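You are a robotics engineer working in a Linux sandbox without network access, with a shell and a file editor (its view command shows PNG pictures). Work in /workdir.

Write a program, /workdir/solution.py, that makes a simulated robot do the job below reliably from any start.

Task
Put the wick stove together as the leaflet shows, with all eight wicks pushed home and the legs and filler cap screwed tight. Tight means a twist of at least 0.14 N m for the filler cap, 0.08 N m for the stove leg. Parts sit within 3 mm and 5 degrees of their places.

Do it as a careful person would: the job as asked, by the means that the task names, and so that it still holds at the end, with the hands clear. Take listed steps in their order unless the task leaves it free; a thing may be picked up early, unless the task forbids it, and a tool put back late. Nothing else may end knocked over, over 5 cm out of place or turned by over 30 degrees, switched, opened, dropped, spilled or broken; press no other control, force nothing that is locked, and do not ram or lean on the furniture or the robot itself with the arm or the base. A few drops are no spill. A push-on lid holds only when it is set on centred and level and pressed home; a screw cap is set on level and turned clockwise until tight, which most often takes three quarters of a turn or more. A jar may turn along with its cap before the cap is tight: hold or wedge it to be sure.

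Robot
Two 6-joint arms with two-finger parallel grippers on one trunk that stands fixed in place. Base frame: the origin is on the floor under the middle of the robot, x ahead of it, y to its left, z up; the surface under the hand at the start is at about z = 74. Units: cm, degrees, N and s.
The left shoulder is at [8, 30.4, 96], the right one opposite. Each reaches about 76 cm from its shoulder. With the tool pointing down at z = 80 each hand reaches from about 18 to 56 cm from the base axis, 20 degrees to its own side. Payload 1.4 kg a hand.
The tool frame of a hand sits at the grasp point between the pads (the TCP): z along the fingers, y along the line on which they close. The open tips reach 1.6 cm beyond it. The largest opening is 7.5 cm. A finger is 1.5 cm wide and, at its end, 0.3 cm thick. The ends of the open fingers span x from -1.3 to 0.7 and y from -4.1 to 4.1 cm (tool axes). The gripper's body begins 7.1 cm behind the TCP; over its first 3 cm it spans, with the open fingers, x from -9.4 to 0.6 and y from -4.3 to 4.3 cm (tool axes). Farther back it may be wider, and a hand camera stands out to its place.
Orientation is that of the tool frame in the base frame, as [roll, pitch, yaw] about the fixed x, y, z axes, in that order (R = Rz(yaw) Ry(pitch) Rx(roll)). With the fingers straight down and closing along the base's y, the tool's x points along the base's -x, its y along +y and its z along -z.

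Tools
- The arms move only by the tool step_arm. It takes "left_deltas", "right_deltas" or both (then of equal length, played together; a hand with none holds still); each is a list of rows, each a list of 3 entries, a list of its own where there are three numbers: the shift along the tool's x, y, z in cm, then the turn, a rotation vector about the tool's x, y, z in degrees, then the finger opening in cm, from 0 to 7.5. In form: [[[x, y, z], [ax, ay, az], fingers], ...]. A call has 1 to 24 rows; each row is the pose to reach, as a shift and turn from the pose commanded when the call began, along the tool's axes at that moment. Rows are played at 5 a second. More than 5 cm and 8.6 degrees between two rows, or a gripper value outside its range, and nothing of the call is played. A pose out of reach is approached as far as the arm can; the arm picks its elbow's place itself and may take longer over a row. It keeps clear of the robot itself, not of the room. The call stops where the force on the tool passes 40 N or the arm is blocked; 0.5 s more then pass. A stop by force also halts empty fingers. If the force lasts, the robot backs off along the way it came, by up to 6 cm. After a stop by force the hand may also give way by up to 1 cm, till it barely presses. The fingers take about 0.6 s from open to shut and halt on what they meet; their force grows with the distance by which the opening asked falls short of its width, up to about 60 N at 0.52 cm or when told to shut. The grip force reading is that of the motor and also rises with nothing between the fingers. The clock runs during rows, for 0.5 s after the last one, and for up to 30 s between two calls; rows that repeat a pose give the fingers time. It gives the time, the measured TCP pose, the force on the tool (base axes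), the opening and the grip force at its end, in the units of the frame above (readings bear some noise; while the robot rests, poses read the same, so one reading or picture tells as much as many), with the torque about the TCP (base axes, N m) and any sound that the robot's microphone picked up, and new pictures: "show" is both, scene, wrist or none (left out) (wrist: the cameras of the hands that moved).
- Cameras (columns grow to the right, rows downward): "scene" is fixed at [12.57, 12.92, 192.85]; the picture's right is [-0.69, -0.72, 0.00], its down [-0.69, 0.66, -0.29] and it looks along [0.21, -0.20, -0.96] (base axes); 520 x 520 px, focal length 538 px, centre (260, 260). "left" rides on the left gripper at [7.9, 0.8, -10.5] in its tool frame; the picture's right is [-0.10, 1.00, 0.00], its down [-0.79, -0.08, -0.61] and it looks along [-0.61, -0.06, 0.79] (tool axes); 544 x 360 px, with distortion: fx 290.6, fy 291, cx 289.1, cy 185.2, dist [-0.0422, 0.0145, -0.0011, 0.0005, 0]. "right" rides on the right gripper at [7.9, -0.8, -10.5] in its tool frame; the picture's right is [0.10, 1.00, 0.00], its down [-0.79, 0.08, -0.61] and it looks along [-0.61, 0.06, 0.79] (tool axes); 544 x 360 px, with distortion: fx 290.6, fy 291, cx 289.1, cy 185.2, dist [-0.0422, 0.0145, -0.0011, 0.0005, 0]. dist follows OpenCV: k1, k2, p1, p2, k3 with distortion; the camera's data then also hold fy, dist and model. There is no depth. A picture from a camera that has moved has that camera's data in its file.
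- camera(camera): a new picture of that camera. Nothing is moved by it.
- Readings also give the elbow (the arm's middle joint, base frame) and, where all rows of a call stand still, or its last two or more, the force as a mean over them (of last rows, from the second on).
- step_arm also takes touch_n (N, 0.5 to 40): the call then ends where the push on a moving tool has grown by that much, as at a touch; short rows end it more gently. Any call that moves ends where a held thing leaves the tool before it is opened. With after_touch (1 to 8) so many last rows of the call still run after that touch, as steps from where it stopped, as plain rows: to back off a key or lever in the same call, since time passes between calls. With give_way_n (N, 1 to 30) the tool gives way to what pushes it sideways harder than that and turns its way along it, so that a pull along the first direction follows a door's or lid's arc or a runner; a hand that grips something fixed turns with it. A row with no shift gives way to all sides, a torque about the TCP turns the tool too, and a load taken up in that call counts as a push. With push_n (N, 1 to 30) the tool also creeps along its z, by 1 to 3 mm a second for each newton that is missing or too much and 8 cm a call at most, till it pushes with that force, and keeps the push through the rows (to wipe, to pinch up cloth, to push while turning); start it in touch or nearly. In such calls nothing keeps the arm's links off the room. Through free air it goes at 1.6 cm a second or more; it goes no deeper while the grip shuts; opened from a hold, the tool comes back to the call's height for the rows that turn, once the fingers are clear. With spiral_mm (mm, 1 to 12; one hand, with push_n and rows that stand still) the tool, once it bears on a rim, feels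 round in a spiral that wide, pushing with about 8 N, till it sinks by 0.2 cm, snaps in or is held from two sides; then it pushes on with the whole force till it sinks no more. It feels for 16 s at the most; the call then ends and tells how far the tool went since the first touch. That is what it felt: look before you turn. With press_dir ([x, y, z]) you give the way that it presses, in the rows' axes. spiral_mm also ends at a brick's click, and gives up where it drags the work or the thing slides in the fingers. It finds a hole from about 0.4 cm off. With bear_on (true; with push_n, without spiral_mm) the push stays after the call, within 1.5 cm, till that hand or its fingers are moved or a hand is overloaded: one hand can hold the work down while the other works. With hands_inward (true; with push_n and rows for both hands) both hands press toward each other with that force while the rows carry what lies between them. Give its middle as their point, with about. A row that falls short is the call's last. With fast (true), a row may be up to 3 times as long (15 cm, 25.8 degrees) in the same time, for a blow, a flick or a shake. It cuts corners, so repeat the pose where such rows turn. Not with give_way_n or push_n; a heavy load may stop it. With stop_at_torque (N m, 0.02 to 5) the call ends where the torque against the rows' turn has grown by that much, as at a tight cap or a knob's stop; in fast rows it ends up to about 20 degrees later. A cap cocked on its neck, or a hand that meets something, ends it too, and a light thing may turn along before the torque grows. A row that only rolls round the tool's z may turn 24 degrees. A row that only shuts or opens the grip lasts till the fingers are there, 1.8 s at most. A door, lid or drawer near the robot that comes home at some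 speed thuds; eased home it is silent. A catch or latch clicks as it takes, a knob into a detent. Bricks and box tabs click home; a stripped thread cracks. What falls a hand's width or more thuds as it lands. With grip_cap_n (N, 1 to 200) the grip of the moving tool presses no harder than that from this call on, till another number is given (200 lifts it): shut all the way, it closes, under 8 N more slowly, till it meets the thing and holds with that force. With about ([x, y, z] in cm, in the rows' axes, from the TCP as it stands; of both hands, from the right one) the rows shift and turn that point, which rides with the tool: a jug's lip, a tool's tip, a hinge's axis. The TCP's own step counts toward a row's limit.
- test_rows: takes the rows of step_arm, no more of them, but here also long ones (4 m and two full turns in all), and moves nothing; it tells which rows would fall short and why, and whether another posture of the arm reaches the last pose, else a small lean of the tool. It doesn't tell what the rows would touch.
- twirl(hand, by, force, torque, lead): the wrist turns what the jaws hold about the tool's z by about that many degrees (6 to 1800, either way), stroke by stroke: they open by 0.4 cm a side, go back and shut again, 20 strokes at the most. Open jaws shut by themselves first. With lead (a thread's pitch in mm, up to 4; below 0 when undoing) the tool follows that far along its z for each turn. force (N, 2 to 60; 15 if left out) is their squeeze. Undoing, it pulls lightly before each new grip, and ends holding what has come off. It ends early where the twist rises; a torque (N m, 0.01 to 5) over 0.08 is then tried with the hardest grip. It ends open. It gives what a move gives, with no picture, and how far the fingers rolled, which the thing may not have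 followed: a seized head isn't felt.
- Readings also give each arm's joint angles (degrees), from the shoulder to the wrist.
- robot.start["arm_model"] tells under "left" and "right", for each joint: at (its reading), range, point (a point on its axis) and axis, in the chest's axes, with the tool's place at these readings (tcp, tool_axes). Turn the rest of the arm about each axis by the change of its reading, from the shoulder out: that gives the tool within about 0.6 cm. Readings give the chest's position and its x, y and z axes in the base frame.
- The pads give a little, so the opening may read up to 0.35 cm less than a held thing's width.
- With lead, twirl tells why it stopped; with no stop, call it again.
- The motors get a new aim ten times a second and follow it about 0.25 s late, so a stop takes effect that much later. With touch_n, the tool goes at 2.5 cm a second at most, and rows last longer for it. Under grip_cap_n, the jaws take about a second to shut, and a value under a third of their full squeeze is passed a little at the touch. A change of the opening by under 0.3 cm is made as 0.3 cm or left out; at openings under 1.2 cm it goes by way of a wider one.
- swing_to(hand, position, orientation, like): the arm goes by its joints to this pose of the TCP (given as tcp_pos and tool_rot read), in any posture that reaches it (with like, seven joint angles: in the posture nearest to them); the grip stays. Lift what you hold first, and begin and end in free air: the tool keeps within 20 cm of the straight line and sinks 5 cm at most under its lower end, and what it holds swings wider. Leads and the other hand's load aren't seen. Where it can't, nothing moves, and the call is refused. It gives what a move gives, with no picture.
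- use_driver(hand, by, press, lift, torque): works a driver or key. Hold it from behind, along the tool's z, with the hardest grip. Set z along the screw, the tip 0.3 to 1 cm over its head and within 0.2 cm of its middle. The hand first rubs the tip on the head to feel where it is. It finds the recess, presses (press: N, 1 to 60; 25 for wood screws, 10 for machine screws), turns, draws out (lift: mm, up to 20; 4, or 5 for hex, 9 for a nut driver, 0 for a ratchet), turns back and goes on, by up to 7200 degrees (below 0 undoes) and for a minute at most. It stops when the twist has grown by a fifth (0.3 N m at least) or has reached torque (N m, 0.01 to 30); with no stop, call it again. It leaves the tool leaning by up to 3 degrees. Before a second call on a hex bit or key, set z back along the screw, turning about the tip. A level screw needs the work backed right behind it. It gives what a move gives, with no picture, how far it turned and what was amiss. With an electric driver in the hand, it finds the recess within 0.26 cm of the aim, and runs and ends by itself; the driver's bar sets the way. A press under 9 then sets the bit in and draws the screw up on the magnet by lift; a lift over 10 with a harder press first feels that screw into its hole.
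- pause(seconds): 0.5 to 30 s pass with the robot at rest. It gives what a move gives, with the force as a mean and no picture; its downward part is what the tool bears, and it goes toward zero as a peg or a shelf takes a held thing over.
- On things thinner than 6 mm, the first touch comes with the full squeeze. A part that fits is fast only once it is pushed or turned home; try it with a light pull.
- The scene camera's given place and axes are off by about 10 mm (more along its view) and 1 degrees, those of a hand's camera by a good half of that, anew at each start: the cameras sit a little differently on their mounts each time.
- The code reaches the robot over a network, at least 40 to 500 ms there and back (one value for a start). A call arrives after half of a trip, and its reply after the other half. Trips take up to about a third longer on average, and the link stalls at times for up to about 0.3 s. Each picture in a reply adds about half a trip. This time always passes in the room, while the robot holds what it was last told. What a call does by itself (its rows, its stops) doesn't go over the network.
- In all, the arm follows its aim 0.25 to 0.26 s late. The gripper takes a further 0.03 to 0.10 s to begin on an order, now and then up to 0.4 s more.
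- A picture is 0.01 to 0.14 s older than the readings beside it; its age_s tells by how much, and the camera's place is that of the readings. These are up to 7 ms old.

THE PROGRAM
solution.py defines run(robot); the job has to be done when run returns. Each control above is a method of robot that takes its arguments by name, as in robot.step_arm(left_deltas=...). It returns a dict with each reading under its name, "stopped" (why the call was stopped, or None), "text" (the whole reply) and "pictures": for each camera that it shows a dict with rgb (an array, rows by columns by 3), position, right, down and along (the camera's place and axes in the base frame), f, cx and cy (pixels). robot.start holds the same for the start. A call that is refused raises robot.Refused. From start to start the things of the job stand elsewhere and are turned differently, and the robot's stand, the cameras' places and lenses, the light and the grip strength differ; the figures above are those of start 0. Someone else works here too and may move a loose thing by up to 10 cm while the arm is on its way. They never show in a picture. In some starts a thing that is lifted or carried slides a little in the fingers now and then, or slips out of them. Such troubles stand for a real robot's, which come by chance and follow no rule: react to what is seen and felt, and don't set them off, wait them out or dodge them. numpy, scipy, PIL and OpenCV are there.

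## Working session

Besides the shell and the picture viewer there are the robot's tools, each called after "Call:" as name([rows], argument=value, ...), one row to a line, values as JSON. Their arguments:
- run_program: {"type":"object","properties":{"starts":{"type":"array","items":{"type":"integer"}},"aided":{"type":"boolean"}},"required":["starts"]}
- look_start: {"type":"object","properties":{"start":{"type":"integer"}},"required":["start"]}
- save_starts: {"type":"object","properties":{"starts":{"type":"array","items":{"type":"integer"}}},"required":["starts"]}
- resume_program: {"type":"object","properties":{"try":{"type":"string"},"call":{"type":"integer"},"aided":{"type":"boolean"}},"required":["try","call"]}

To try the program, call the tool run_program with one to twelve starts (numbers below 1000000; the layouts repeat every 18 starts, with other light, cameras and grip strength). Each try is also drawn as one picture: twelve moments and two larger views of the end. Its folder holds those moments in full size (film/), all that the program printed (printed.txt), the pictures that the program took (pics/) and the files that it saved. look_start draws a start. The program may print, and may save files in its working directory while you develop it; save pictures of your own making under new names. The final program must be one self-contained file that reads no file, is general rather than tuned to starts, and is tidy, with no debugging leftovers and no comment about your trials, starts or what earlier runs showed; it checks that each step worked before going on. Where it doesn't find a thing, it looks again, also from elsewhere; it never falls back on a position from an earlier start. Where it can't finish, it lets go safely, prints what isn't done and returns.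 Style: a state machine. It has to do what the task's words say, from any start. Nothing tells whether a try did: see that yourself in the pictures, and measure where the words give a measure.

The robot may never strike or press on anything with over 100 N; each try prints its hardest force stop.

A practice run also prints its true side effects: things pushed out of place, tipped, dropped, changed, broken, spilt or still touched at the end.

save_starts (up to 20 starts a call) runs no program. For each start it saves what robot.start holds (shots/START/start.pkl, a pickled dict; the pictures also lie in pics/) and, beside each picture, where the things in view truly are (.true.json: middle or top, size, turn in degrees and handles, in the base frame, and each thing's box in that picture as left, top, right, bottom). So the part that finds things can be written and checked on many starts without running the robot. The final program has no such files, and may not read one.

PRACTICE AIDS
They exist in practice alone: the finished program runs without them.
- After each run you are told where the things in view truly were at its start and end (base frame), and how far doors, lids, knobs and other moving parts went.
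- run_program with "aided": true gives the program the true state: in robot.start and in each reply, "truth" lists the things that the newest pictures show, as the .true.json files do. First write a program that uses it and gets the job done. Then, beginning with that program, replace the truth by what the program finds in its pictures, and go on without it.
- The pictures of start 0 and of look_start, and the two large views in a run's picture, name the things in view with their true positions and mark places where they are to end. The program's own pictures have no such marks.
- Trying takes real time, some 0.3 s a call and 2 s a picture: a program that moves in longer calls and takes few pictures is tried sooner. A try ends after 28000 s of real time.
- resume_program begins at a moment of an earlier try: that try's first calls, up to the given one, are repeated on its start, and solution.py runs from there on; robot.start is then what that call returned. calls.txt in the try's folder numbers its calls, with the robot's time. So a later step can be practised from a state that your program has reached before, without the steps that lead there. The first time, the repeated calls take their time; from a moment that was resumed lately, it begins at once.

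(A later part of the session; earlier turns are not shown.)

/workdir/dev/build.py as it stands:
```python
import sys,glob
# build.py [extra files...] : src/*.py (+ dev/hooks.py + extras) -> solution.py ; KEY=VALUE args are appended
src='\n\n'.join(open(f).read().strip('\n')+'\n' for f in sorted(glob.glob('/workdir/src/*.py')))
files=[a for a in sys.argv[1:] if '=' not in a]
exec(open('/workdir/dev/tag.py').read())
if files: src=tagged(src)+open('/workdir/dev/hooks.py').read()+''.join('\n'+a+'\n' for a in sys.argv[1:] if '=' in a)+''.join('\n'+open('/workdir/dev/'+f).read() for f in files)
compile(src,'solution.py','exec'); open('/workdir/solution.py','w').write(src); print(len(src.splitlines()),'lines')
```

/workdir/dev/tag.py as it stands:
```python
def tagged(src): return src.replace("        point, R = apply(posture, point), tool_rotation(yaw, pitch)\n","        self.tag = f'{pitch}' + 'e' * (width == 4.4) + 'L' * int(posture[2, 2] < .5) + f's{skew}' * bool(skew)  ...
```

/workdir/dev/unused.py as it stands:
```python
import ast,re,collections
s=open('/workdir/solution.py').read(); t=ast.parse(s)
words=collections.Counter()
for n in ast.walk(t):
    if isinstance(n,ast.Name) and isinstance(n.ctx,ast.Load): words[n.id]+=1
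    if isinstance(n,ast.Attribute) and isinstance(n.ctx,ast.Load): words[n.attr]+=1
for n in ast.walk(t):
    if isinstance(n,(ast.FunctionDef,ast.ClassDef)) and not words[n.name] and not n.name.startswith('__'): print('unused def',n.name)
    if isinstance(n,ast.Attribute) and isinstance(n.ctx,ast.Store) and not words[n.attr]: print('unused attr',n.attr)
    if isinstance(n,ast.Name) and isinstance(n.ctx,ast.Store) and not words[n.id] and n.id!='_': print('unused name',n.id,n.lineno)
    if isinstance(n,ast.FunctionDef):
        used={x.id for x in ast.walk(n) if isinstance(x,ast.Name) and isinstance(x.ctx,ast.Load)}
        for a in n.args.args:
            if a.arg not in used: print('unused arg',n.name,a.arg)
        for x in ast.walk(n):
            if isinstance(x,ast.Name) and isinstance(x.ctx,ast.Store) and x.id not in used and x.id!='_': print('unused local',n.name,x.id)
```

```bash
cd /workdir && cat src/50_handling.py
```

```text
# ---------------------------------------------------------------------------------------------
# Picking up, steering and screwing
# ---------------------------------------------------------------------------------------------


STOPOVER = 12.0  # the price of putting a thing down to grip it anew
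STROKE = 130  # the longest turn of the hand in screwing
HANDY_TANK = 47.0  # how far ahead the tank may stand for all its seats to be in easy reach
SLIDING = (1.2, 0.25, 1.2, 1.5, 20.0, 1.5)  # how a thing may shift and turn between the pads
HOVER, PROBE = 0.5, 0.7  # how far above a tight spot a thing is lined up, and how deep it is tried
PECKS = [(0.0, 0)] + [(radius, angle) for radius in (0.22, 0.44) for angle in (0, 180, 60, 240, 120, 300)]


class Plan:
    """Which hand takes a thing how, and the thing's poses (of all that are alike) at both ends."""

    def __init__(self, thing, starts, goals):
        """The cheapest of the ways to hold the thing that both ends have in common."""
        self.thing, self.price, self.direct = thing, np.inf, True
        self.depth, self.turned, self.setbacks = None, 0, 0  # how far the thing has got
        for hand, grip in filter(goals.get, starts):
            (first, start), (last, goal) = starts[hand, grip], goals[hand, grip]
            if first + last + grip.cost < self.price:
                self.hand, self.grip, self.start, self.goal = hand, grip, start, goal
                self.price = first + last + grip.cost


def offset(kind, T, goal):
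    """How far a part's foot is from a goal: sideways, upwards, and in degrees."""
    off = inverse(goal) @ T
    angle = tilt(off) if kind.round else min(gap(off, turn)[1] for turn in kind.turns)
    return norm(off[:2, 3]), off[2, 3], angle


def drawn_back(tool, by):
    """A tool pose moved as steeply up as may be at right angles to the fingers' closing."""
    return shifted(tool, by * unit(UP - tool[:3, 1] * np.clip(tool[2, 1], -0.6, 0.6)))


def closes_level(kind, grip, T, lenience=1.0):
    """Whether the fingers close level enough on a part at a pose; on a thin wall that matters least."""
    slope = 0.8 if grip.width < 0.5 else 0.2 if kind.round and not grip.rough else 0.52
    return abs((T @ inverse(grip.hold))[2, 1]) < lenience * slope


def ready_pose(kind, grip, T):
    """From where the tool comes to a grip: from above or, for a wall, from before the part's mouth."""
    tool, free = T @ grip.T, kind.height - grip.T[2, 3] + 2.9
    if grip.width < 0.5:
        return shifted(tool, free * T[:3, 2])
    return drawn_back(tool, free if tilt(T) < 45 else kind.lying[2, 3] + 2.6)


class Worker(Looker):
    """The room, with the skills that all steps share."""

    def __init__(self, link):
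        super().__init__(link)
        self.work_site = None  # points that the watching hand must see, and tool poses that it must leave free
        self.failures = []  # hands, kinds of part and tool poses that have not worked

    # Planning

    def plan(self, things, goal, seat=None):
        """The first move on the cheapest way to bring one of the things to the goal, which may be a seat."""
        kind = things[0].kind
        holds = list(itertools.product(self.hands, kind.grips))
        goals = self.ways(things[0], goal, holds, seat.entry if seat else 3.0, seat)
        starts = {thing: self.ways(thing, self.surfaced(thing), holds, self.lift_for(thing)) for thing in things}
        best = self.first_move(starts, holds, goals)
        for thing in things:
            if best.price == np.inf:
                rough = self.ways(thing, self.surfaced(thing), itertools.product(self.hands, kind.rough_grips), 3.0)
                handiest = sorted(rough, key=lambda hold: rough[hold][0] + hold[1].cost)[:8]
                more = [(hand, grip) for _, grip in handiest for hand in self.hands]
                best = self.first_move({thing: starts[thing] | rough}, holds + more, goals)
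        if best.price == np.inf:
            things[0].lost = True
            raise Trouble(f"no hand can bring the {kind.name} to its place")
        return best

    def first_move(self, starts, holds, goals):
        """The best plan from the things' starts, straight to the goal or by way of one or two stopovers."""
        plans = [Plan(thing, start, goals) for thing, start in starts.items()]
        some = plans[0].thing if len(plans) == 1 else copy.copy(plans[0].thing)
        if any(starts.values()) and min(plan.price for plan in plans) > STOPOVER + 5:
            stops = [(self.ways(some, T, holds, 3.0), price) for T, price in self.stopovers(some)]
            last = [price + Plan(None, stop, goals).price for stop, price in stops]
            for (stop, price), direct in zip(stops, last):
                onward = min([direct] + [price + Plan(None, stop, b).price + end for (b, _), end in zip(stops, last)])
                for thing, start in starts.items():
                    plans.append(Plan(thing, start, stop))
                    plans[-1].price, plans[-1].direct = plans[-1].price + onward, False
        return min(plans, key=lambda plan: plan.price)

    def place_aside(self, plan):
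        """The handiest pose in which the held thing can be put down."""
        options = [(extra + price, goal) for T, extra in self.stopovers(plan.thing)
                   for price, goal in self.ways(plan.thing, T, [(plan.hand, plan.grip)], 3.0).values()]
        return min(options, key=lambda option: option[0])[1] if options else None

    def ways(self, thing, T, holds, rise, seat=None):
        """For each hand and grip that can hold the thing at a pose: a price, and the best of all poses alike."""
        ways, poses = {}, thing.kind.alike(T)
        for hand, grip in holds:
            best = np.inf
            for bound, k in sorted((strain(hand, P @ grip.T, grip.rough), k) for k, P in enumerate(poses)):
                price = self.price(hand, thing, grip, poses[k], rise, seat) if bound < best else np.inf
                if price < best:
                    best, ways[hand, grip] = price, (price, poses[k])
        return ways

    def price(self, hand, thing, grip, T, rise, seat):
        """How awkward and cramped it is to hold the thing so and raise it, and to see and swing it on a seat."""
        if not closes_level(thing.kind, grip, T):
            return np.inf
        tools = [drawn_back(T @ grip.T, height) for height in (0, 0.5, rise / 2, rise)]
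        tools += [ready_pose(thing.kind, grip, T)] * bool(tilt(T) > 10)
        price = max(strain(hand, tool, grip.rough) for tool in tools) + self.mistrust(hand, thing.kind, tools[0])
        if price < np.inf:
            tight, room = (self.clearance(hand, some, grip.opening, [thing], other_arm=False, snug=grip.rough)
                           for some in (tools[:1], tools[1:]))
            fits = min(tight, room) > (-0.3 if grip.rough else 0.1)
            price += max(0, 4 - 4 * room, 10 - 30 * room) if fits else np.inf
        if seat:
            price += grip.cost_at_seat + 6 * max(0, T[2, 3] + 3.5 - apply(tools[0], hand.mount[:3, 3])[2])
        if price < np.inf and seat and seat.torque:
            low, high = self.swing(hand, thing, tools[0], T[:3, 3], grip.opening, 15)
            price += 3 * (STROKE / (high - low) - 1) if high - low >= 30 else np.inf
            price += 10 * self.hidden(hand, tools[0], apply(raised(T, 2), thing.kind.halo), [thing])
        return price

    def mistrust(self, hand, kind, tool):
        """The price of gripping a part much as in tries that have failed."""
        likeness = [1 - np.dot(gap(tool, T), (1 / 12, 1 / 50)) for h, k, T in self.failures if (h, k) == (hand, kind)]
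        return 8 * np.clip(likeness, 0, 1).sum()

    def free_spots(self, thing, count, hands, posture=np.eye(4)):
        """Level poses for a thing with nothing else near it, roomy and handy for the hands first.

        The thing has the posture as seen along the first hand's line of reach.
        """
        kind, others, spots = thing.kind, self.standing([thing]), []
        half = max(0.0, kind.height - kind.radius) / 2 * posture[:3, 2] * (1, 1, 0)
        front = max(board.place[0] for board in self.boards) - 15 + kind.radius
        for margin, aside, stride in ((3.0, 32, 5), (2.0, 42, 4), (1.0, 42, 3), (0.0, 42, 3)):
            places = self.ground(self.tank.place, self.tank.place[0] - front, 8, aside)[::stride, ::stride]
            poses = np.array([pose(place, rot_z(bearing(hands[0].side, place))) for place in places.reshape(-1, 3)])
            for r in np.arange(kind.radius + margin, 0, -1.0):
                for middle in np.linspace(-half, half, 1 + int(1.5 * norm(half))):
                    ring = middle + [polar(r, a, 0.7) for a in range(0, 360, 20)]
                    probes = poses[:, None, :3, 3] + ring @ poses[:, :3, :3].transpose(0, 2, 1)
                    room = self.distance(probes.reshape(-1, 3), others).reshape(probes.shape[:2])
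                    poses = poses[((room > 0.6) & (self.level(probes) == poses[:, 2, 3:])).all(1)]
            reach = np.max([np.abs(norm(poses[:, :2, 3] - arm_root(hand.side)[:2]) - 40) for hand in hands], 0)
            for T in poses[np.argsort(reach)]:
                if len(spots) < count and all(gap(T, spot)[0] > 8 for spot in spots):
                    spots.append(T)
            if len(spots) >= min(count, 2):
                break
        return [spot @ posture for spot in spots]

    def stopovers(self, thing):
        """Poses in which a part may be put down for a new grip, each with its price."""
        kind = thing.kind
        spots = self.free_spots(thing, 5, self.hands) if kind is not WICK else []
        stops = [(pose(T[:3, 3], rot_z(a)), STOPOVER) for T in spots for a in range(0, 1 if kind.round else 180, 30)]
        if kind.rough_grips and any(tilt(other.T) > 45 for other in self.loose(kind)) or kind is WICK:
            for hand, turn in itertools.product(self.hands, range(0, 180 if kind.reversible else 360, 45)):
                spots = self.free_spots(thing, 3 if turn % 180 == 90 else 1, [hand], pose(R=rot_z(turn)) @ kind.lying)
                stops += [(T, 1.2 * STOPOVER) for T in spots]
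        return stops

    def swing(self, hand, thing, tool, axis, opening, step):
        """The angles between which the tool can swing round an upright axis, at most a stroke apart."""
        def free(angle):
            T = about(axis, rot_z(angle)) @ tool
            return (strain(hand, T) < np.inf
                    and self.clearance(hand, [T], opening, [thing], other_arm=False) > 0.15)

        ends, ways = {-step: 0, step: 0}, [-step, step]
        while ways and ends[step] - ends[-step] + step <= STROKE:
            way = ways.pop(0)
            if free(ends[way] + way):
                ends[way] += way
                ways.append(way)
        return ends[-step], ends[step]

    def on_stove(self, thing):
        return norm((thing.place - self.tank.place)[:2]) < 10

    def lift_for(self, thing):
        """How far a thing must come up to be free of what it stands in."""
        if self.on_stove(thing):
            return max(3.0, 1.0 + max(t.place[2] + t.kind.height for t in self.things if t.fitted) - thing.place[2])
        return 4.5 if thing.kind in (WICK, LEG) else 3.0

    # Picking up and letting go

    def make_way(self, hand, tools):
        """Parks the other hand unless it is well clear of this one at the tool poses."""
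        other = self.other(hand)
        balls = np.stack([arm_balls(hand.side, T, WIDEST) for T in tools])
        if arms_apart(balls, arm_balls(other.side, other.tool, other.opening)) < 4:
            self.park(other)

    def move(self, hand, goal, within=0.3):
        """Travels to the goal, and has the other hand make way if need be."""
        self.make_way(hand, [goal])
        path = self.route(hand, goal)
        if path is None:
            self.park(self.other(hand))
        self.travel(hand, goal, within, path)

    def locate(self, plan):
        """Looks at the thing from just above, or else from near there, till its pose is sure."""
        thing, hand, grip = plan.thing, plan.hand, plan.grip
        thing.T, hand.asked, misses = plan.start, grip.opening, 0
        self.make_way(hand, [thing.T @ grip.T])
        for look in itertools.count():
            self.move(hand, self.vantage(hand, thing, ready_pose(thing.kind, grip, thing.T), 0.4 * misses))
            before = thing.T
            if not self.look_at(thing, hand):
                thing.T, misses = before, misses + 1
            elif not self.can_grip(plan):
                raise Trouble(f"the {thing.kind.name} cannot be gripped that way")
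            elif look >= 3 or np.dot(gap(before @ grip.T, thing.T @ grip.T), (1, 0.15)) < 0.7:
                return
            if misses == 2:
                thing.lost = True
                self.blanks.append((thing.kind, thing.middle))
                raise Trouble(f"the {thing.kind.name} is not where it was")

    def can_grip(self, plan):
        hand, tool = plan.hand, self.surfaced(plan.thing) @ plan.grip.T
        return (hand.joints_for(tool)[1] > -2 and closes_level(plan.thing.kind, plan.grip, plan.thing.T, 1.3)
                and self.clearance(hand, [tool], plan.grip.opening, [plan.thing], snug=True) > -0.5)

    def grasp(self, plan):
        thing, hand, grip = plan.thing, plan.hand, plan.grip
        above, tool = ready_pose(thing.kind, grip, thing.T), thing.T @ grip.T
        if gap(hand.tool, above)[0] > 1.5:
            hand.asked += 1.2 * (self.clearance(hand, [tool], grip.opening + 1.2, [thing]) > 0.2)
            self.move(hand, above)
        hand.glide([between(above, tool, 0.15), tool], 1.0, 0.15)
        width = hand.grip(0)
        if not max(0.05, grip.width - 0.45) < width < grip.width + grip.slack + 0.45:
            thing.lost = True
            raise Trouble(f"the fingers missed the {thing.kind.name}")
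        thing.T = tool @ grip.hold
        hand.load, hand.hold, hand.held_width = thing, inverse(hand.tool) @ thing.T, width
        hand.hold[1, 3], hand.sure_hold = grip.hold[1, 3], hand.hold

    @staticmethod
    def let_go(hand, opening, rise):
        here, hand.load = hand.tool, None
        hand.relax()
        hand.grip(opening)
        hand.follow([raised(here, rise)], 1.5)

    def put_down(self, plan):
        """Sets the held thing down on a level surface."""
        hand, thing, tool = plan.hand, plan.thing, plan.goal @ plan.grip.T
        self.move(hand, drawn_back(tool, 4.5 if thing.kind is WICK else 2.5))
        match([hand.shot()], [thing], [0.4, 0.05, 0.4, 1, 5, 5], 0.75, 6, hand.tool, 14,
              others=self.scenery(hand, [thing]))
        hand.hold = inverse(hand.tool) @ thing.T
        down = (tool @ hand.hold)[:3, :3] @ plan.goal[2, :3]
        goal = pose(plan.goal[:3, 3], turn_onto(unit(down), UP) @ (tool @ hand.hold)[:3, :3])
        hand.glide([raised(goal @ inverse(hand.hold), 1.8)], 1.0, 0.25)
        self.lower(hand, goal @ inverse(hand.hold), 0.5)
        self.let_go(hand, plan.grip.opening, 3.5)
        thing.T = goal

    def way_in(self):
        """How far the tank should come nearer, without passing the table's edge."""
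        return self.tank.place[0] - max(HANDY_TANK, self.table_edge() + 11)

    def draw_tank_near(self):
        """Pulls a far tank in by its neck, as far as the way is free."""
        tank, rim = self.tank, np.array([polar(10, a, 0.8) for a in range(90, 271, 10)])

        def run(angle):
            steps = np.arange(0.0, self.way_in(), 0.5)
            gaps = [self.distance(tank.place + rim + polar(d, angle), self.standing([tank])).min() for d in steps]
            return 0.5 * len(list(itertools.takewhile(lambda room: room > min(0.7, gaps[0] - 0.1), gaps)))

        angle = max((180, 172, 188, 164, 196), key=run)
        if run(angle) < 3:
            return
        neck, way = Thing(TANK_NECK, tank.T @ pose(NECK - UP)), polar(run(angle), angle)
        holds = list(itertools.product(self.hands, TANK_NECK.grips))
        self.things.remove(tank)
        plan = Plan(neck, *(self.ways(neck, T, holds, 3.0) for T in (neck.T, shifted(neck.T, way))))
        self.things.append(tank)
        if plan.price < np.inf:
            hand, tool = plan.hand, plan.start @ plan.grip.T
            hand.asked = plan.grip.opening
            self.move(hand, raised(tool, 3.0))
            self.follow_stove(hand)
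            tool = shifted(tool, apply(tank.T, NECK - UP) - neck.place)
            hand.glide([raised(tool, 2.0), tool], 1.0, 0.15)
            hand.grip(0)
            before = hand.tool
            hand.follow([shifted(tool, way)], 0.8, rest=2)
            tank.T = shifted(tank.T, (hand.tool - before)[:3, 3] * (1, 1, 0))
            self.let_go(hand, plan.grip.opening, 5.0)
            self.find_stove(hand)

    # Steering by eye

    def watch(self, hand, anew=False):
        """Sets the other hand to see the work from the side, across the line of sight from this hand."""
        watcher, (points, tools) = self.other(hand), self.work_site
        middle, distance = points.mean(0), 20 + 0.7 * np.ptp(points, axis=0).max()
        balls = np.stack([arm_balls(hand.side, T, hand.opening + 2) for T in tools])
        eye = apply(tools[0], hand.mount[:3, 3])

        def cost(T):
            room = arms_apart(balls, arm_balls(watcher.side, T, WIDEST))
            camera = apply(T, watcher.mount[:3, 3])
            crossing = abs(sind(heading(middle - camera) - heading(middle - eye)))
            clutter = np.mean(self.leaflet.cast(camera, unit(points - camera))[1] == PAPER)
            stale = anew and gap(T, watcher.tool)[0] < 8
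            return 6 * (1 - crossing) + max(0, 7 - room) + 4 * clutter + 3 * stale if room > 4 else np.inf

        watcher.asked = WIDEST
        views = self.viewpoints(watcher, points, [hand.load], distance, 50, cost)
        best = list(itertools.islice(views, 1))
        near_best = best and np.dot(gap(best[0], watcher.tool), (1, 0.15)) <= 9
        if anew or not near_best or cost(watcher.tool) > cost(best[0]) + 1:
            self.go_to_any(watcher, itertools.chain(best, views))

    def two_views(self, hand):
        """Shots of the work from the hand and from the watching hand, set right by the stove."""
        own = self.anchored(hand)[0]
        for loose in (1.0, 1.5, 2.0):
            side, anchored = self.anchored(self.other(hand), loose)
            if anchored:
                return [own, side]
            self.watch(hand, anew=True)
        raise Trouble("the stove is not where it was")

    def sight(self, thing, hand):
        """Where the cameras see a thing in or under a hand, in relation to the stove; None if they do not."""
        shots = self.two_views(hand)
        tool = shots[0].T @ inverse(hand.mount)
        others = [t for t in self.things if t.shape and t is not thing] + gripper_bodies(tool, hand.opening)
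        lean, pivot = (1.5, pose(tool[:3, 3])) if hand.load else (0.5, pose(thing.middle))
        usual = np.array([0.25, 0.25, 0.25, lean, lean, FLAT if thing.kind.round else 1.5])
        last, sure = (tool @ hand.hold, tool @ hand.sure_hold) if hand.load else (thing.T, thing.T)
        ahead = unit(tool[:3, 3] - shots[0].eye)
        guesses = [(0.85, shifted(sure, d * ahead), usual, pivot, 1) for d in (0, -0.55, 0.55, -1.1, 1.1)]
        guesses += [(0.72, last, usual, pivot, 3), (0.6, last, 3.5 * usual, pivot, 3)]
        guesses += [(0.6, last, SLIDING, tool, 12)] * bool(hand.load)
        best, seen, slid = 0.0, None, False
        for k, (enough, T, spread, frame, tries) in enumerate(guesses):
            if best > enough:
                break
            body, near = Body(thing.shape, T), spread is usual
            jumps = (14 if thing.kind is LEG else 8, 0) if near else (28, 10)
            outcome = match(shots, [body], spread, 0.7, tries, frame, jumps, others=others)
            if outcome.good(max(0.45, best + (0.04 if near else 0.1)), 5 if hand.load and near else 12):
                best, seen, slid = outcome.agreement, body.T, k > 0
        if seen is not None and hand.load:
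            hand.hold = inverse(tool) @ seen
            hand.sure_hold = hand.hold if slid else hand.sure_hold
            thing.T = hand.tool @ hand.hold
        return seen

    def pose_to_bring(self, hand, goal):
        """Looks at the held thing. Gives the tool pose that brings it to the goal, and the way left."""
        thing = hand.load
        seen = self.sight(thing, hand)
        hand.check_load()
        if seen is None:
            raise Trouble(f"the {thing.kind.name} is not seen in the fingers")
        if thing.kind.round:
            goal = pose(goal[:3, 3], turn_onto(seen[:3, 2], goal[:3, 2]) @ seen[:3, :3])
        return goal @ inverse(seen) @ hand.tool, offset(thing.kind, seen, goal)

    def steer(self, hand, goal, within):
        """Brings the held thing to the goal by eye. Gives the tool's pose for that."""
        for _ in range(4):
            tool, (aside, height, angle) = self.pose_to_bring(hand, goal)
            if aside < within and abs(height) < 0.6 and angle < 1.5:
                break
            hand.glide([raised(tool, max(0, min(height, 0.8))), tool], 1.0, 0.15)
        hand.settle(tool, 0.15)
        return tool

    def thread(self, hand, mouth, depth):
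        """Brings the held thing past a tight spot, which it meets at the pose mouth, a depth above its seat.

        A thing that catches there is lifted and tried a little aside. Gives the tool's pose at the mouth.
        """
        unsure = heading(mouth[:3, 3] - apply(self.other(hand).tool, self.other(hand).mount[:3, 3]))
        allowed = 0.27 + max(0.0, PROBE - depth)
        for radius, angle in PECKS:
            aim = shifted(mouth, polar(radius, unsure + angle))
            deep = raised(self.steer(hand, raised(aim, HOVER), 0.2), -HOVER - PROBE)
            self.feel_in(hand, deep, allowed)
            for harder in (False, True):
                if harder:
                    hand.settle(hand.braced(raised(deep, -0.4)), 0.15, 0.3)
                short = hand.tool[2, 3] - deep[2, 3]
                upright, (aside, height, lean) = self.pose_to_bring(hand, raised(mouth, -PROBE))
                if short < allowed and aside < 0.6 and height + hand.load.kind.radius * sind(lean) < allowed + 0.15:
                    return raised(upright, PROBE)
                if height > PROBE - 0.05 or aside > 0.6:
                    break
            hand.follow([raised(deep, PROBE + HOVER + 0.2)], 1.0)
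        raise Trouble(f"the {hand.load.kind.name} does not go in")

    @staticmethod
    def feel_in(hand, deep, allowed):
        """Lowers the tool to a pose. A short thing that stays too high is rubbed round in widening circles."""
        hand.settle(deep, 0.15, 0.3)
        pressed = hand.braced(deep)
        for radius in (0.3, 0.45, 0.6):
            if hand.load.kind.height < 8 and hand.tool[2, 3] > deep[2, 3] + allowed + 0.05:
                hand.rub(pressed, radius)

    @staticmethod
    def lower(hand, end, beyond):
        """Lets the held thing down to the tool pose, and tells what is left of the way."""
        hand.follow([raised(end, -beyond)], step=0.5, rest=1, touch_n=16)
        hand.check_load()
        return hand.tool[2, 3] - end[2, 3]

    @staticmethod
    def push_home(hand, depth):
        """Works the held thing down a tube, with a wiggle against binding. Tells what is left of the depth."""
        end, left = raised(hand.tool, -depth), [np.inf, np.inf, depth]
        while True:
            stopped = hand.settle(hand.braced(raised(end, max(left[-1] - 1.5, -0.7))), 0.3)
            left.append(hand.tool[2, 3] - end[2, 3])
            home = left[-1] < 0.1 and left[-2] < 0.8 or left[-2] < 0.4
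            if stopped or home or hand.force[2] > 28 or left[-4] - left[-1] < 0.15:
                return left[-1]

    # Screwing

    def screw(self, hand, thing, grip, torque):
        """Turns the held thing clockwise, stroke by stroke, till fresh grips turn it no further.

        A stroke that ends at the torque is followed by a firmer one, in which the fingers may slide.
        """
        start, axis = raised(thing.T @ grip.T, -0.15), thing.place
        low, high = self.swing(hand, thing, start, axis, grip.opening, 5)
        hand.load, stops, firm = None, 0, False

        def arc(a, b, tool=start):
            return [about(axis, rot_z(x)) @ tool for x in np.linspace(a, b, 16)[1:]]

        hand.follow(arc(0, low, raised(hand.tool, -0.3)), stop_at_torque=2 * torque)
        angle = heading((hand.tool @ inverse(start))[:3, 0])
        total = -angle
        for _ in range(2000 // max(30, int(high - low)) + 4):
            hand.grip(grip.opening)
            back = min(high, max(angle, low + 45)) if stops else high
            hand.follow(arc(angle, back), turn=24, fast=True)
            hand.grip(0)
            quick = total + back - low < 900 and not stops
            stopped = hand.follow(arc(back, low), turn=18 if quick else 4 if stops else 8, fast=quick,
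                                  stop_at_torque=torque * (2 if firm else 1))
            if abs(hand.opening - grip.width) > 0.45 or stopped and "torque" not in stopped:
                raise Trouble(f"the fingers lost the {thing.kind.name}")
            angle = heading((hand.tool @ inverse(start))[:3, 0])
            total, stops, firm = total + back - angle, stops + 1 if stopped else stops * firm, bool(stopped)
            if stopped and stops >= 3 and back - angle < 30:
                return total
        hand.load, hand.hold = thing, grip.hold
        raise Trouble(f"the {thing.kind.name} does not come tight")
```

```bash
cd /workdir && cat src/60_assembly.py
```

```text
# ---------------------------------------------------------------------------------------------
# The assembly, as a state machine
# ---------------------------------------------------------------------------------------------

PATIENCE = 12  # how often things may go wrong on the way to one seat


class Seat:
    """A part's place on the tank, and the way into it as heights above that place.

    mouths: where the part meets a tight spot. set_on: where it stands before it is pushed or screwed home.
    """

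    def __init__(self, kind, T, mouths, set_on=0.0, torque=0.0):
        self.kind, self.T, self.mouths, self.set_on, self.torque = kind, T, mouths, set_on, torque
        self.entry, self.thing = mouths[0] + 1.7, None


def leaflet_seats():
    """All seats, in the order of the leaflet."""
    def at(point, z):
        return pose((point[0], point[1], z))

    return ([Seat(CAP, at(NECK, TANK_TOP), [1.05], 0.48, 0.25)]
            + [Seat(WICK, at(tube, WICK_FOOT), [8.0], 6.5) for tube in TUBES]
            + [Seat(NARROW, pose(7.5 * UP), [4.9, 2.5]), Seat(SPREADER, pose(13.95 * UP), [0.65]),
               Seat(WIDE, pose(6.45 * UP), [10.0, 5.95, 3.55]), Seat(CASING, pose(5.55 * UP), [10.7, 0.85])]
            + [Seat(LEG, at(stud, TANK_TOP), [1.18], 0.33, 0.15) for stud in STUDS]
            + [Seat(RING, pose(RING_FOOT * UP), [1.1])]
            + [Seat(REST, raised(slot, RING_FOOT + 0.33), [0.86]) for slot in SLOTS])


class Assembly(Worker):
    """Each state is a method that returns the next state, or raises Trouble."""

    def __init__(self, link):
        super().__init__(link)
        self.seats, self.seat, self.job, self.troubles = leaflet_seats(), None, None, 0
        self.surveyed = False
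        self.moves = 0  # stopovers in a row

    def open_seats(self):
        return [seat for seat in self.seats if seat.thing is None]

    def goal(self, height=0.0):
        """The pose of the part in hand, a height above its seat."""
        return raised(self.tank.T @ self.job.in_tank, height)

    def start(self):
        self.survey()
        self.surveyed, self.troubles = True, 0
        return self.arrange

    def arrange(self):
        """Brings a far tank within reach, after moving any part that stands in its way."""
        self.job = None
        if self.way_in() < 3:
            return self.choose
        track = [Thing(TANK, shifted(self.tank.T, (-d, 0, 0))) for d in np.linspace(2, self.way_in(), 3)]
        for thing in [t for kind in COUNTS for t in self.loose(kind)]:
            room = norm((track[-1].place - thing.place)[:2]) - thing.kind.radius
            if self.level(thing.place) == TABLE and room < 10.7:
                with self.supposing(*track):
                    spots = self.free_spots(thing, 1, self.hands)
                if spots and self.troubles < 3:
                    self.job = self.plan([thing], pose(spots[0][:3, 3]))
                    self.job.direct = False
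                    return self.pick_up
        self.draw_tank_near()
        return self.choose

    def choose(self):
        """Takes the next seat of the leaflet; of several alike, the farthest."""
        self.job, self.troubles, self.moves, self.failures = None, 0, 0, []
        if not self.open_seats():
            return self.finish
        alike = [seat for seat in self.open_seats() if seat.kind is self.open_seats()[0].kind]
        source = np.mean([t.place for t in self.loose(alike[0].kind)] or [self.tank.place], 0)
        shoulder = arm_root(self.nearest_hand(source).side)
        self.seat = max(alike, key=lambda seat: norm(apply(self.tank.T, seat.T[:3, 3]) - shoulder))
        return self.fetch

    def fetch(self):
        seat, self.job = self.seat, None
        if not self.loose(seat.kind):
            self.search(seat.kind, self.tank.place, self.homes(seat.kind))
        things = sorted(self.loose(seat.kind), key=lambda thing: norm(thing.place - self.tank.place))
        things = things[:1 if self.on_stove(things[0]) else 3]
        self.job = self.plan(things, self.tank.T @ seat.T, seat)
        self.job.in_tank = inverse(self.tank.T) @ self.job.goal
        return self.pick_up

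    def pick_up(self):
        job = self.job
        self.failures.append((job.hand, job.thing.kind, job.start @ job.grip.T))
        self.locate(job)
        self.grasp(job)
        self.failures.pop()
        job.hand.glide([drawn_back(job.hand.tool, self.lift_for(job.thing))], 1.5, 1.0)
        return self.carry if job.direct else self.stop_over

    def stop_over(self):
        job = self.job
        self.put_down(job)
        self.moves += 1
        if self.moves > 3:
            self.failures.append((job.hand, job.thing.kind, job.goal @ job.grip.T))
            raise Trouble(f"the {job.thing.kind.name} gets no nearer to its place")
        return self.fetch if self.seat else self.arrange

    def carry(self):
        seat, hand = self.seat, self.job.hand
        tools = [self.goal(height) @ inverse(hand.hold) for height in (seat.mouths[-1], seat.entry + 1, 0)]
        if seat.torque:
            tools += [about(self.goal()[:3, 3], rot_z(a)) @ tools[-1] for a in (-65, -30, 30, 65)]
        part = np.vstack([seat.kind.hull[::1 + len(seat.kind.hull) // 12], seat.kind.halo])
        marks = apply(self.tank.T, [polar(7, a, max(7, seat.T[2, 3])) for a in range(0, 360, 60)])
        self.work_site = np.vstack([apply(self.goal(seat.mouths[-1] + HOVER), part), marks]), tools
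        self.move(hand, self.goal(seat.entry) @ inverse(hand.hold))
        self.watch(hand, anew=self.job.setbacks > 0)
        return self.insert

    def insert(self):
        """Brings the part past each tight spot, and lets it down."""
        seat, job, hand = self.seat, self.job, self.job.hand
        for height, lower in zip(seat.mouths, [h + HOVER for h in seat.mouths[1:]] + [seat.set_on]):
            tool = raised(self.thread(hand, self.goal(height), height - seat.set_on), lower - height)
            left = self.lower(hand, tool, 0.25 * (lower == seat.set_on))
            if left > 0.45 and seat.kind is not WICK:
                raise Trouble(f"the {seat.kind.name} does not go down")
        job.thing.T, job.depth = tool @ hand.hold, seat.set_on + left
        return self.fasten if seat.torque else self.press if seat.set_on else self.release

    def press(self):
        self.job.depth = max(0, self.push_home(self.job.hand, self.job.depth))
        self.job.hand.check_load()
        if self.job.depth > 3.5:
            raise Trouble(f"the {self.seat.kind.name} has gone past its tube")
        return self.release

    def fasten(self):
        self.job.turned += self.screw(self.job.hand, self.job.thing, self.job.grip, self.seat.torque)
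        self.job.depth = 0
        return self.release

    def release(self):
        job = self.job
        self.let_go(job.hand, job.grip.opening, job.thing.kind.height - job.grip.T[2, 3] + 3.2)
        job.thing.T = self.goal()
        return self.inspect

    def inspect(self):
        """Makes sure that the part sits where it belongs. One that came tight after many turns does."""
        seat, job, thing = self.seat, self.job, self.job.thing
        self.follow_stove(self.other(job.hand))
        if job.turned < 600 and not self.sits_right():
            self.watch(job.hand, anew=True)
            if not self.sits_right():
                raise Trouble(f"the {seat.kind.name} does not sit right")
        thing.T, thing.fitted, seat.thing = self.goal(), True, thing
        return self.choose

    def sits_right(self):
        seat, job, thing = self.seat, self.job, self.job.thing
        thing.T = self.goal(job.depth or 0.0)
        seen = self.sight(thing, job.hand)
        thing.lost = seen is None
        if thing.lost:
            return False
        aside, height, lean = offset(seat.kind, seen, self.goal())
        thing.T, job.depth = seen, max(0.0, height) if seat.set_on and aside < 1.0 else None
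        return aside < 0.6 and height + seat.kind.radius * sind(lean) < 0.4 and lean < 6

    def regrip(self):
        """Takes hold again of a part that is on its seat but not yet home."""
        job = self.job
        self.move(job.hand, ready_pose(self.seat.kind, job.grip, self.goal(job.depth)))
        self.follow_stove(job.hand)
        job.thing.T = self.goal(job.depth)
        self.grasp(job)
        return self.fasten if self.seat.torque else self.press

    def recover(self):
        """Gets the hands free of what went wrong, finds what was lost, and takes the step up again."""
        job, self.moves = self.job, 0
        if not self.surveyed:
            return self.start
        if not self.open_seats():
            return self.finish
        if job and job.hand.load:
            return self.try_again
        if job:
            self.let_go(job.hand, job.grip.opening, 4.0)
        if job and norm((job.hand.tool[:3, 3] - self.tank.place)[:2]) < 15:
            self.follow_stove(self.other(job.hand))
        if job and job.depth is not None and job.thing.lost:
            self.sits_right()
        if job and job.depth is not None and self.seat.set_on and not job.thing.lost:
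            return self.regrip
        self.job = None
        for thing in [t for t in self.things if t.lost]:
            self.things.remove(thing)
            self.search(thing.kind, thing.middle, [thing.T, self.settled(thing), *self.homes(thing.kind)])
        return self.fetch if self.seat else self.arrange

    def try_again(self):
        """Lifts the part in hand off the stove for a new try. After the second, it is put down for another grip."""
        job = self.job
        job.setbacks, job.depth = job.setbacks + 1, None
        if job.direct and self.on_stove(job.thing):
            here, rise = job.hand.tool, self.goal(self.seat.entry)[2, 3] - job.thing.place[2]
            job.hand.follow([raised(here, max(1.5, rise))], 1.0)
            if self.seat.set_on and job.hand.force[2] < -10:  # the part is fast on the stove
                job.hand.follow([here], 0.5)
                return self.release
            self.follow_stove(self.other(job.hand))
        if job.setbacks > 1:
            self.failures.append((job.hand, job.thing.kind, job.goal @ job.grip.T))
            self.divert()
        return self.carry if job.direct else self.stop_over

    def divert(self):
        """Sends the part in hand to a free place instead of its goal, if there is one."""
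        goal = self.place_aside(self.job)
        if goal is not None:
            self.job.goal, self.job.direct = goal, False
        return goal is not None

    def give_up(self):
        """Puts down what is held, where that can be done."""
        if self.job and self.job.hand.load:
            if not self.divert():
                self.job.goal = self.job.start
            self.put_down(self.job)
        return self.finish

    def finish(self):
        for hand in self.hands:
            if hand.load or hand.asked == 0:
                self.let_go(hand, hand.opening + 1.5, 4.0)
        for hand in sorted(self.hands, key=lambda hand: -norm(hand.tool[:3, 3] - (45, 0, TABLE))):
            self.park(hand)

    def work(self, state):
        last_resorts = iter([self.give_up, self.give_up, self.finish, self.finish])
        while state:
            try:
                state = state()
            except (Trouble, ValueError, cv2.error) as trouble:
                print(f"{state.__name__}: {trouble}")
                self.troubles += 3 if isinstance(trouble, NotFound) else 1
                state = self.recover if self.troubles <= PATIENCE else next(last_resorts, None)
        left = [seat.kind.name for seat in self.open_seats()]
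        print("Not fitted: " + ", ".join(left) if left else "The stove is put together.")


def run(robot):
    assembly = Assembly(Link(robot))
    assembly.work(assembly.start)
```

```bash
cd /workdir && df -h . | tail -1; python3 dev/build.py; python3 dev/unused.py; wc solution.py; head -40 solution.py; grep -n -iE "truth|debug|start [0-9]|run [0-9]|pickle|open\(" solution.py; cp -r src bak/src_run040
```

```text
/dev/vda        252G  6.3G   75G   8% /
2636 lines
  2636  15914 129907 solution.py
"""Puts a wick stove together with two arms, guided by the cameras on their hands.

Every part is a small 3D model whose edges are fitted to the pictures. The tank serves as the
target on which the arms are calibrated, and each part is steered onto its seat by eye.
Units: cm, degrees, N. Poses are 4 x 4 matrices in the robot's base frame.
"""
import contextlib
import copy
import heapq
import itertools
import re

import cv2
import numpy as np
from scipy.optimize import least_squares
from scipy.spatial.distance import cdist
from scipy.spatial.transform import Rotation

# ---------------------------------------------------------------------------------------------
# Poses
# ---------------------------------------------------------------------------------------------

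UP = np.array([0.0, 0.0, 1.0])
TABLE = 74.0
BOARD = 75.0


def sind(a):
    return np.sin(np.radians(a))


def cosd(a):
    return np.cos(np.radians(a))


def heading(v):
    return float(np.degrees(np.arctan2(v[1], v[0])))


def wrap(angle, period=360.0):
```

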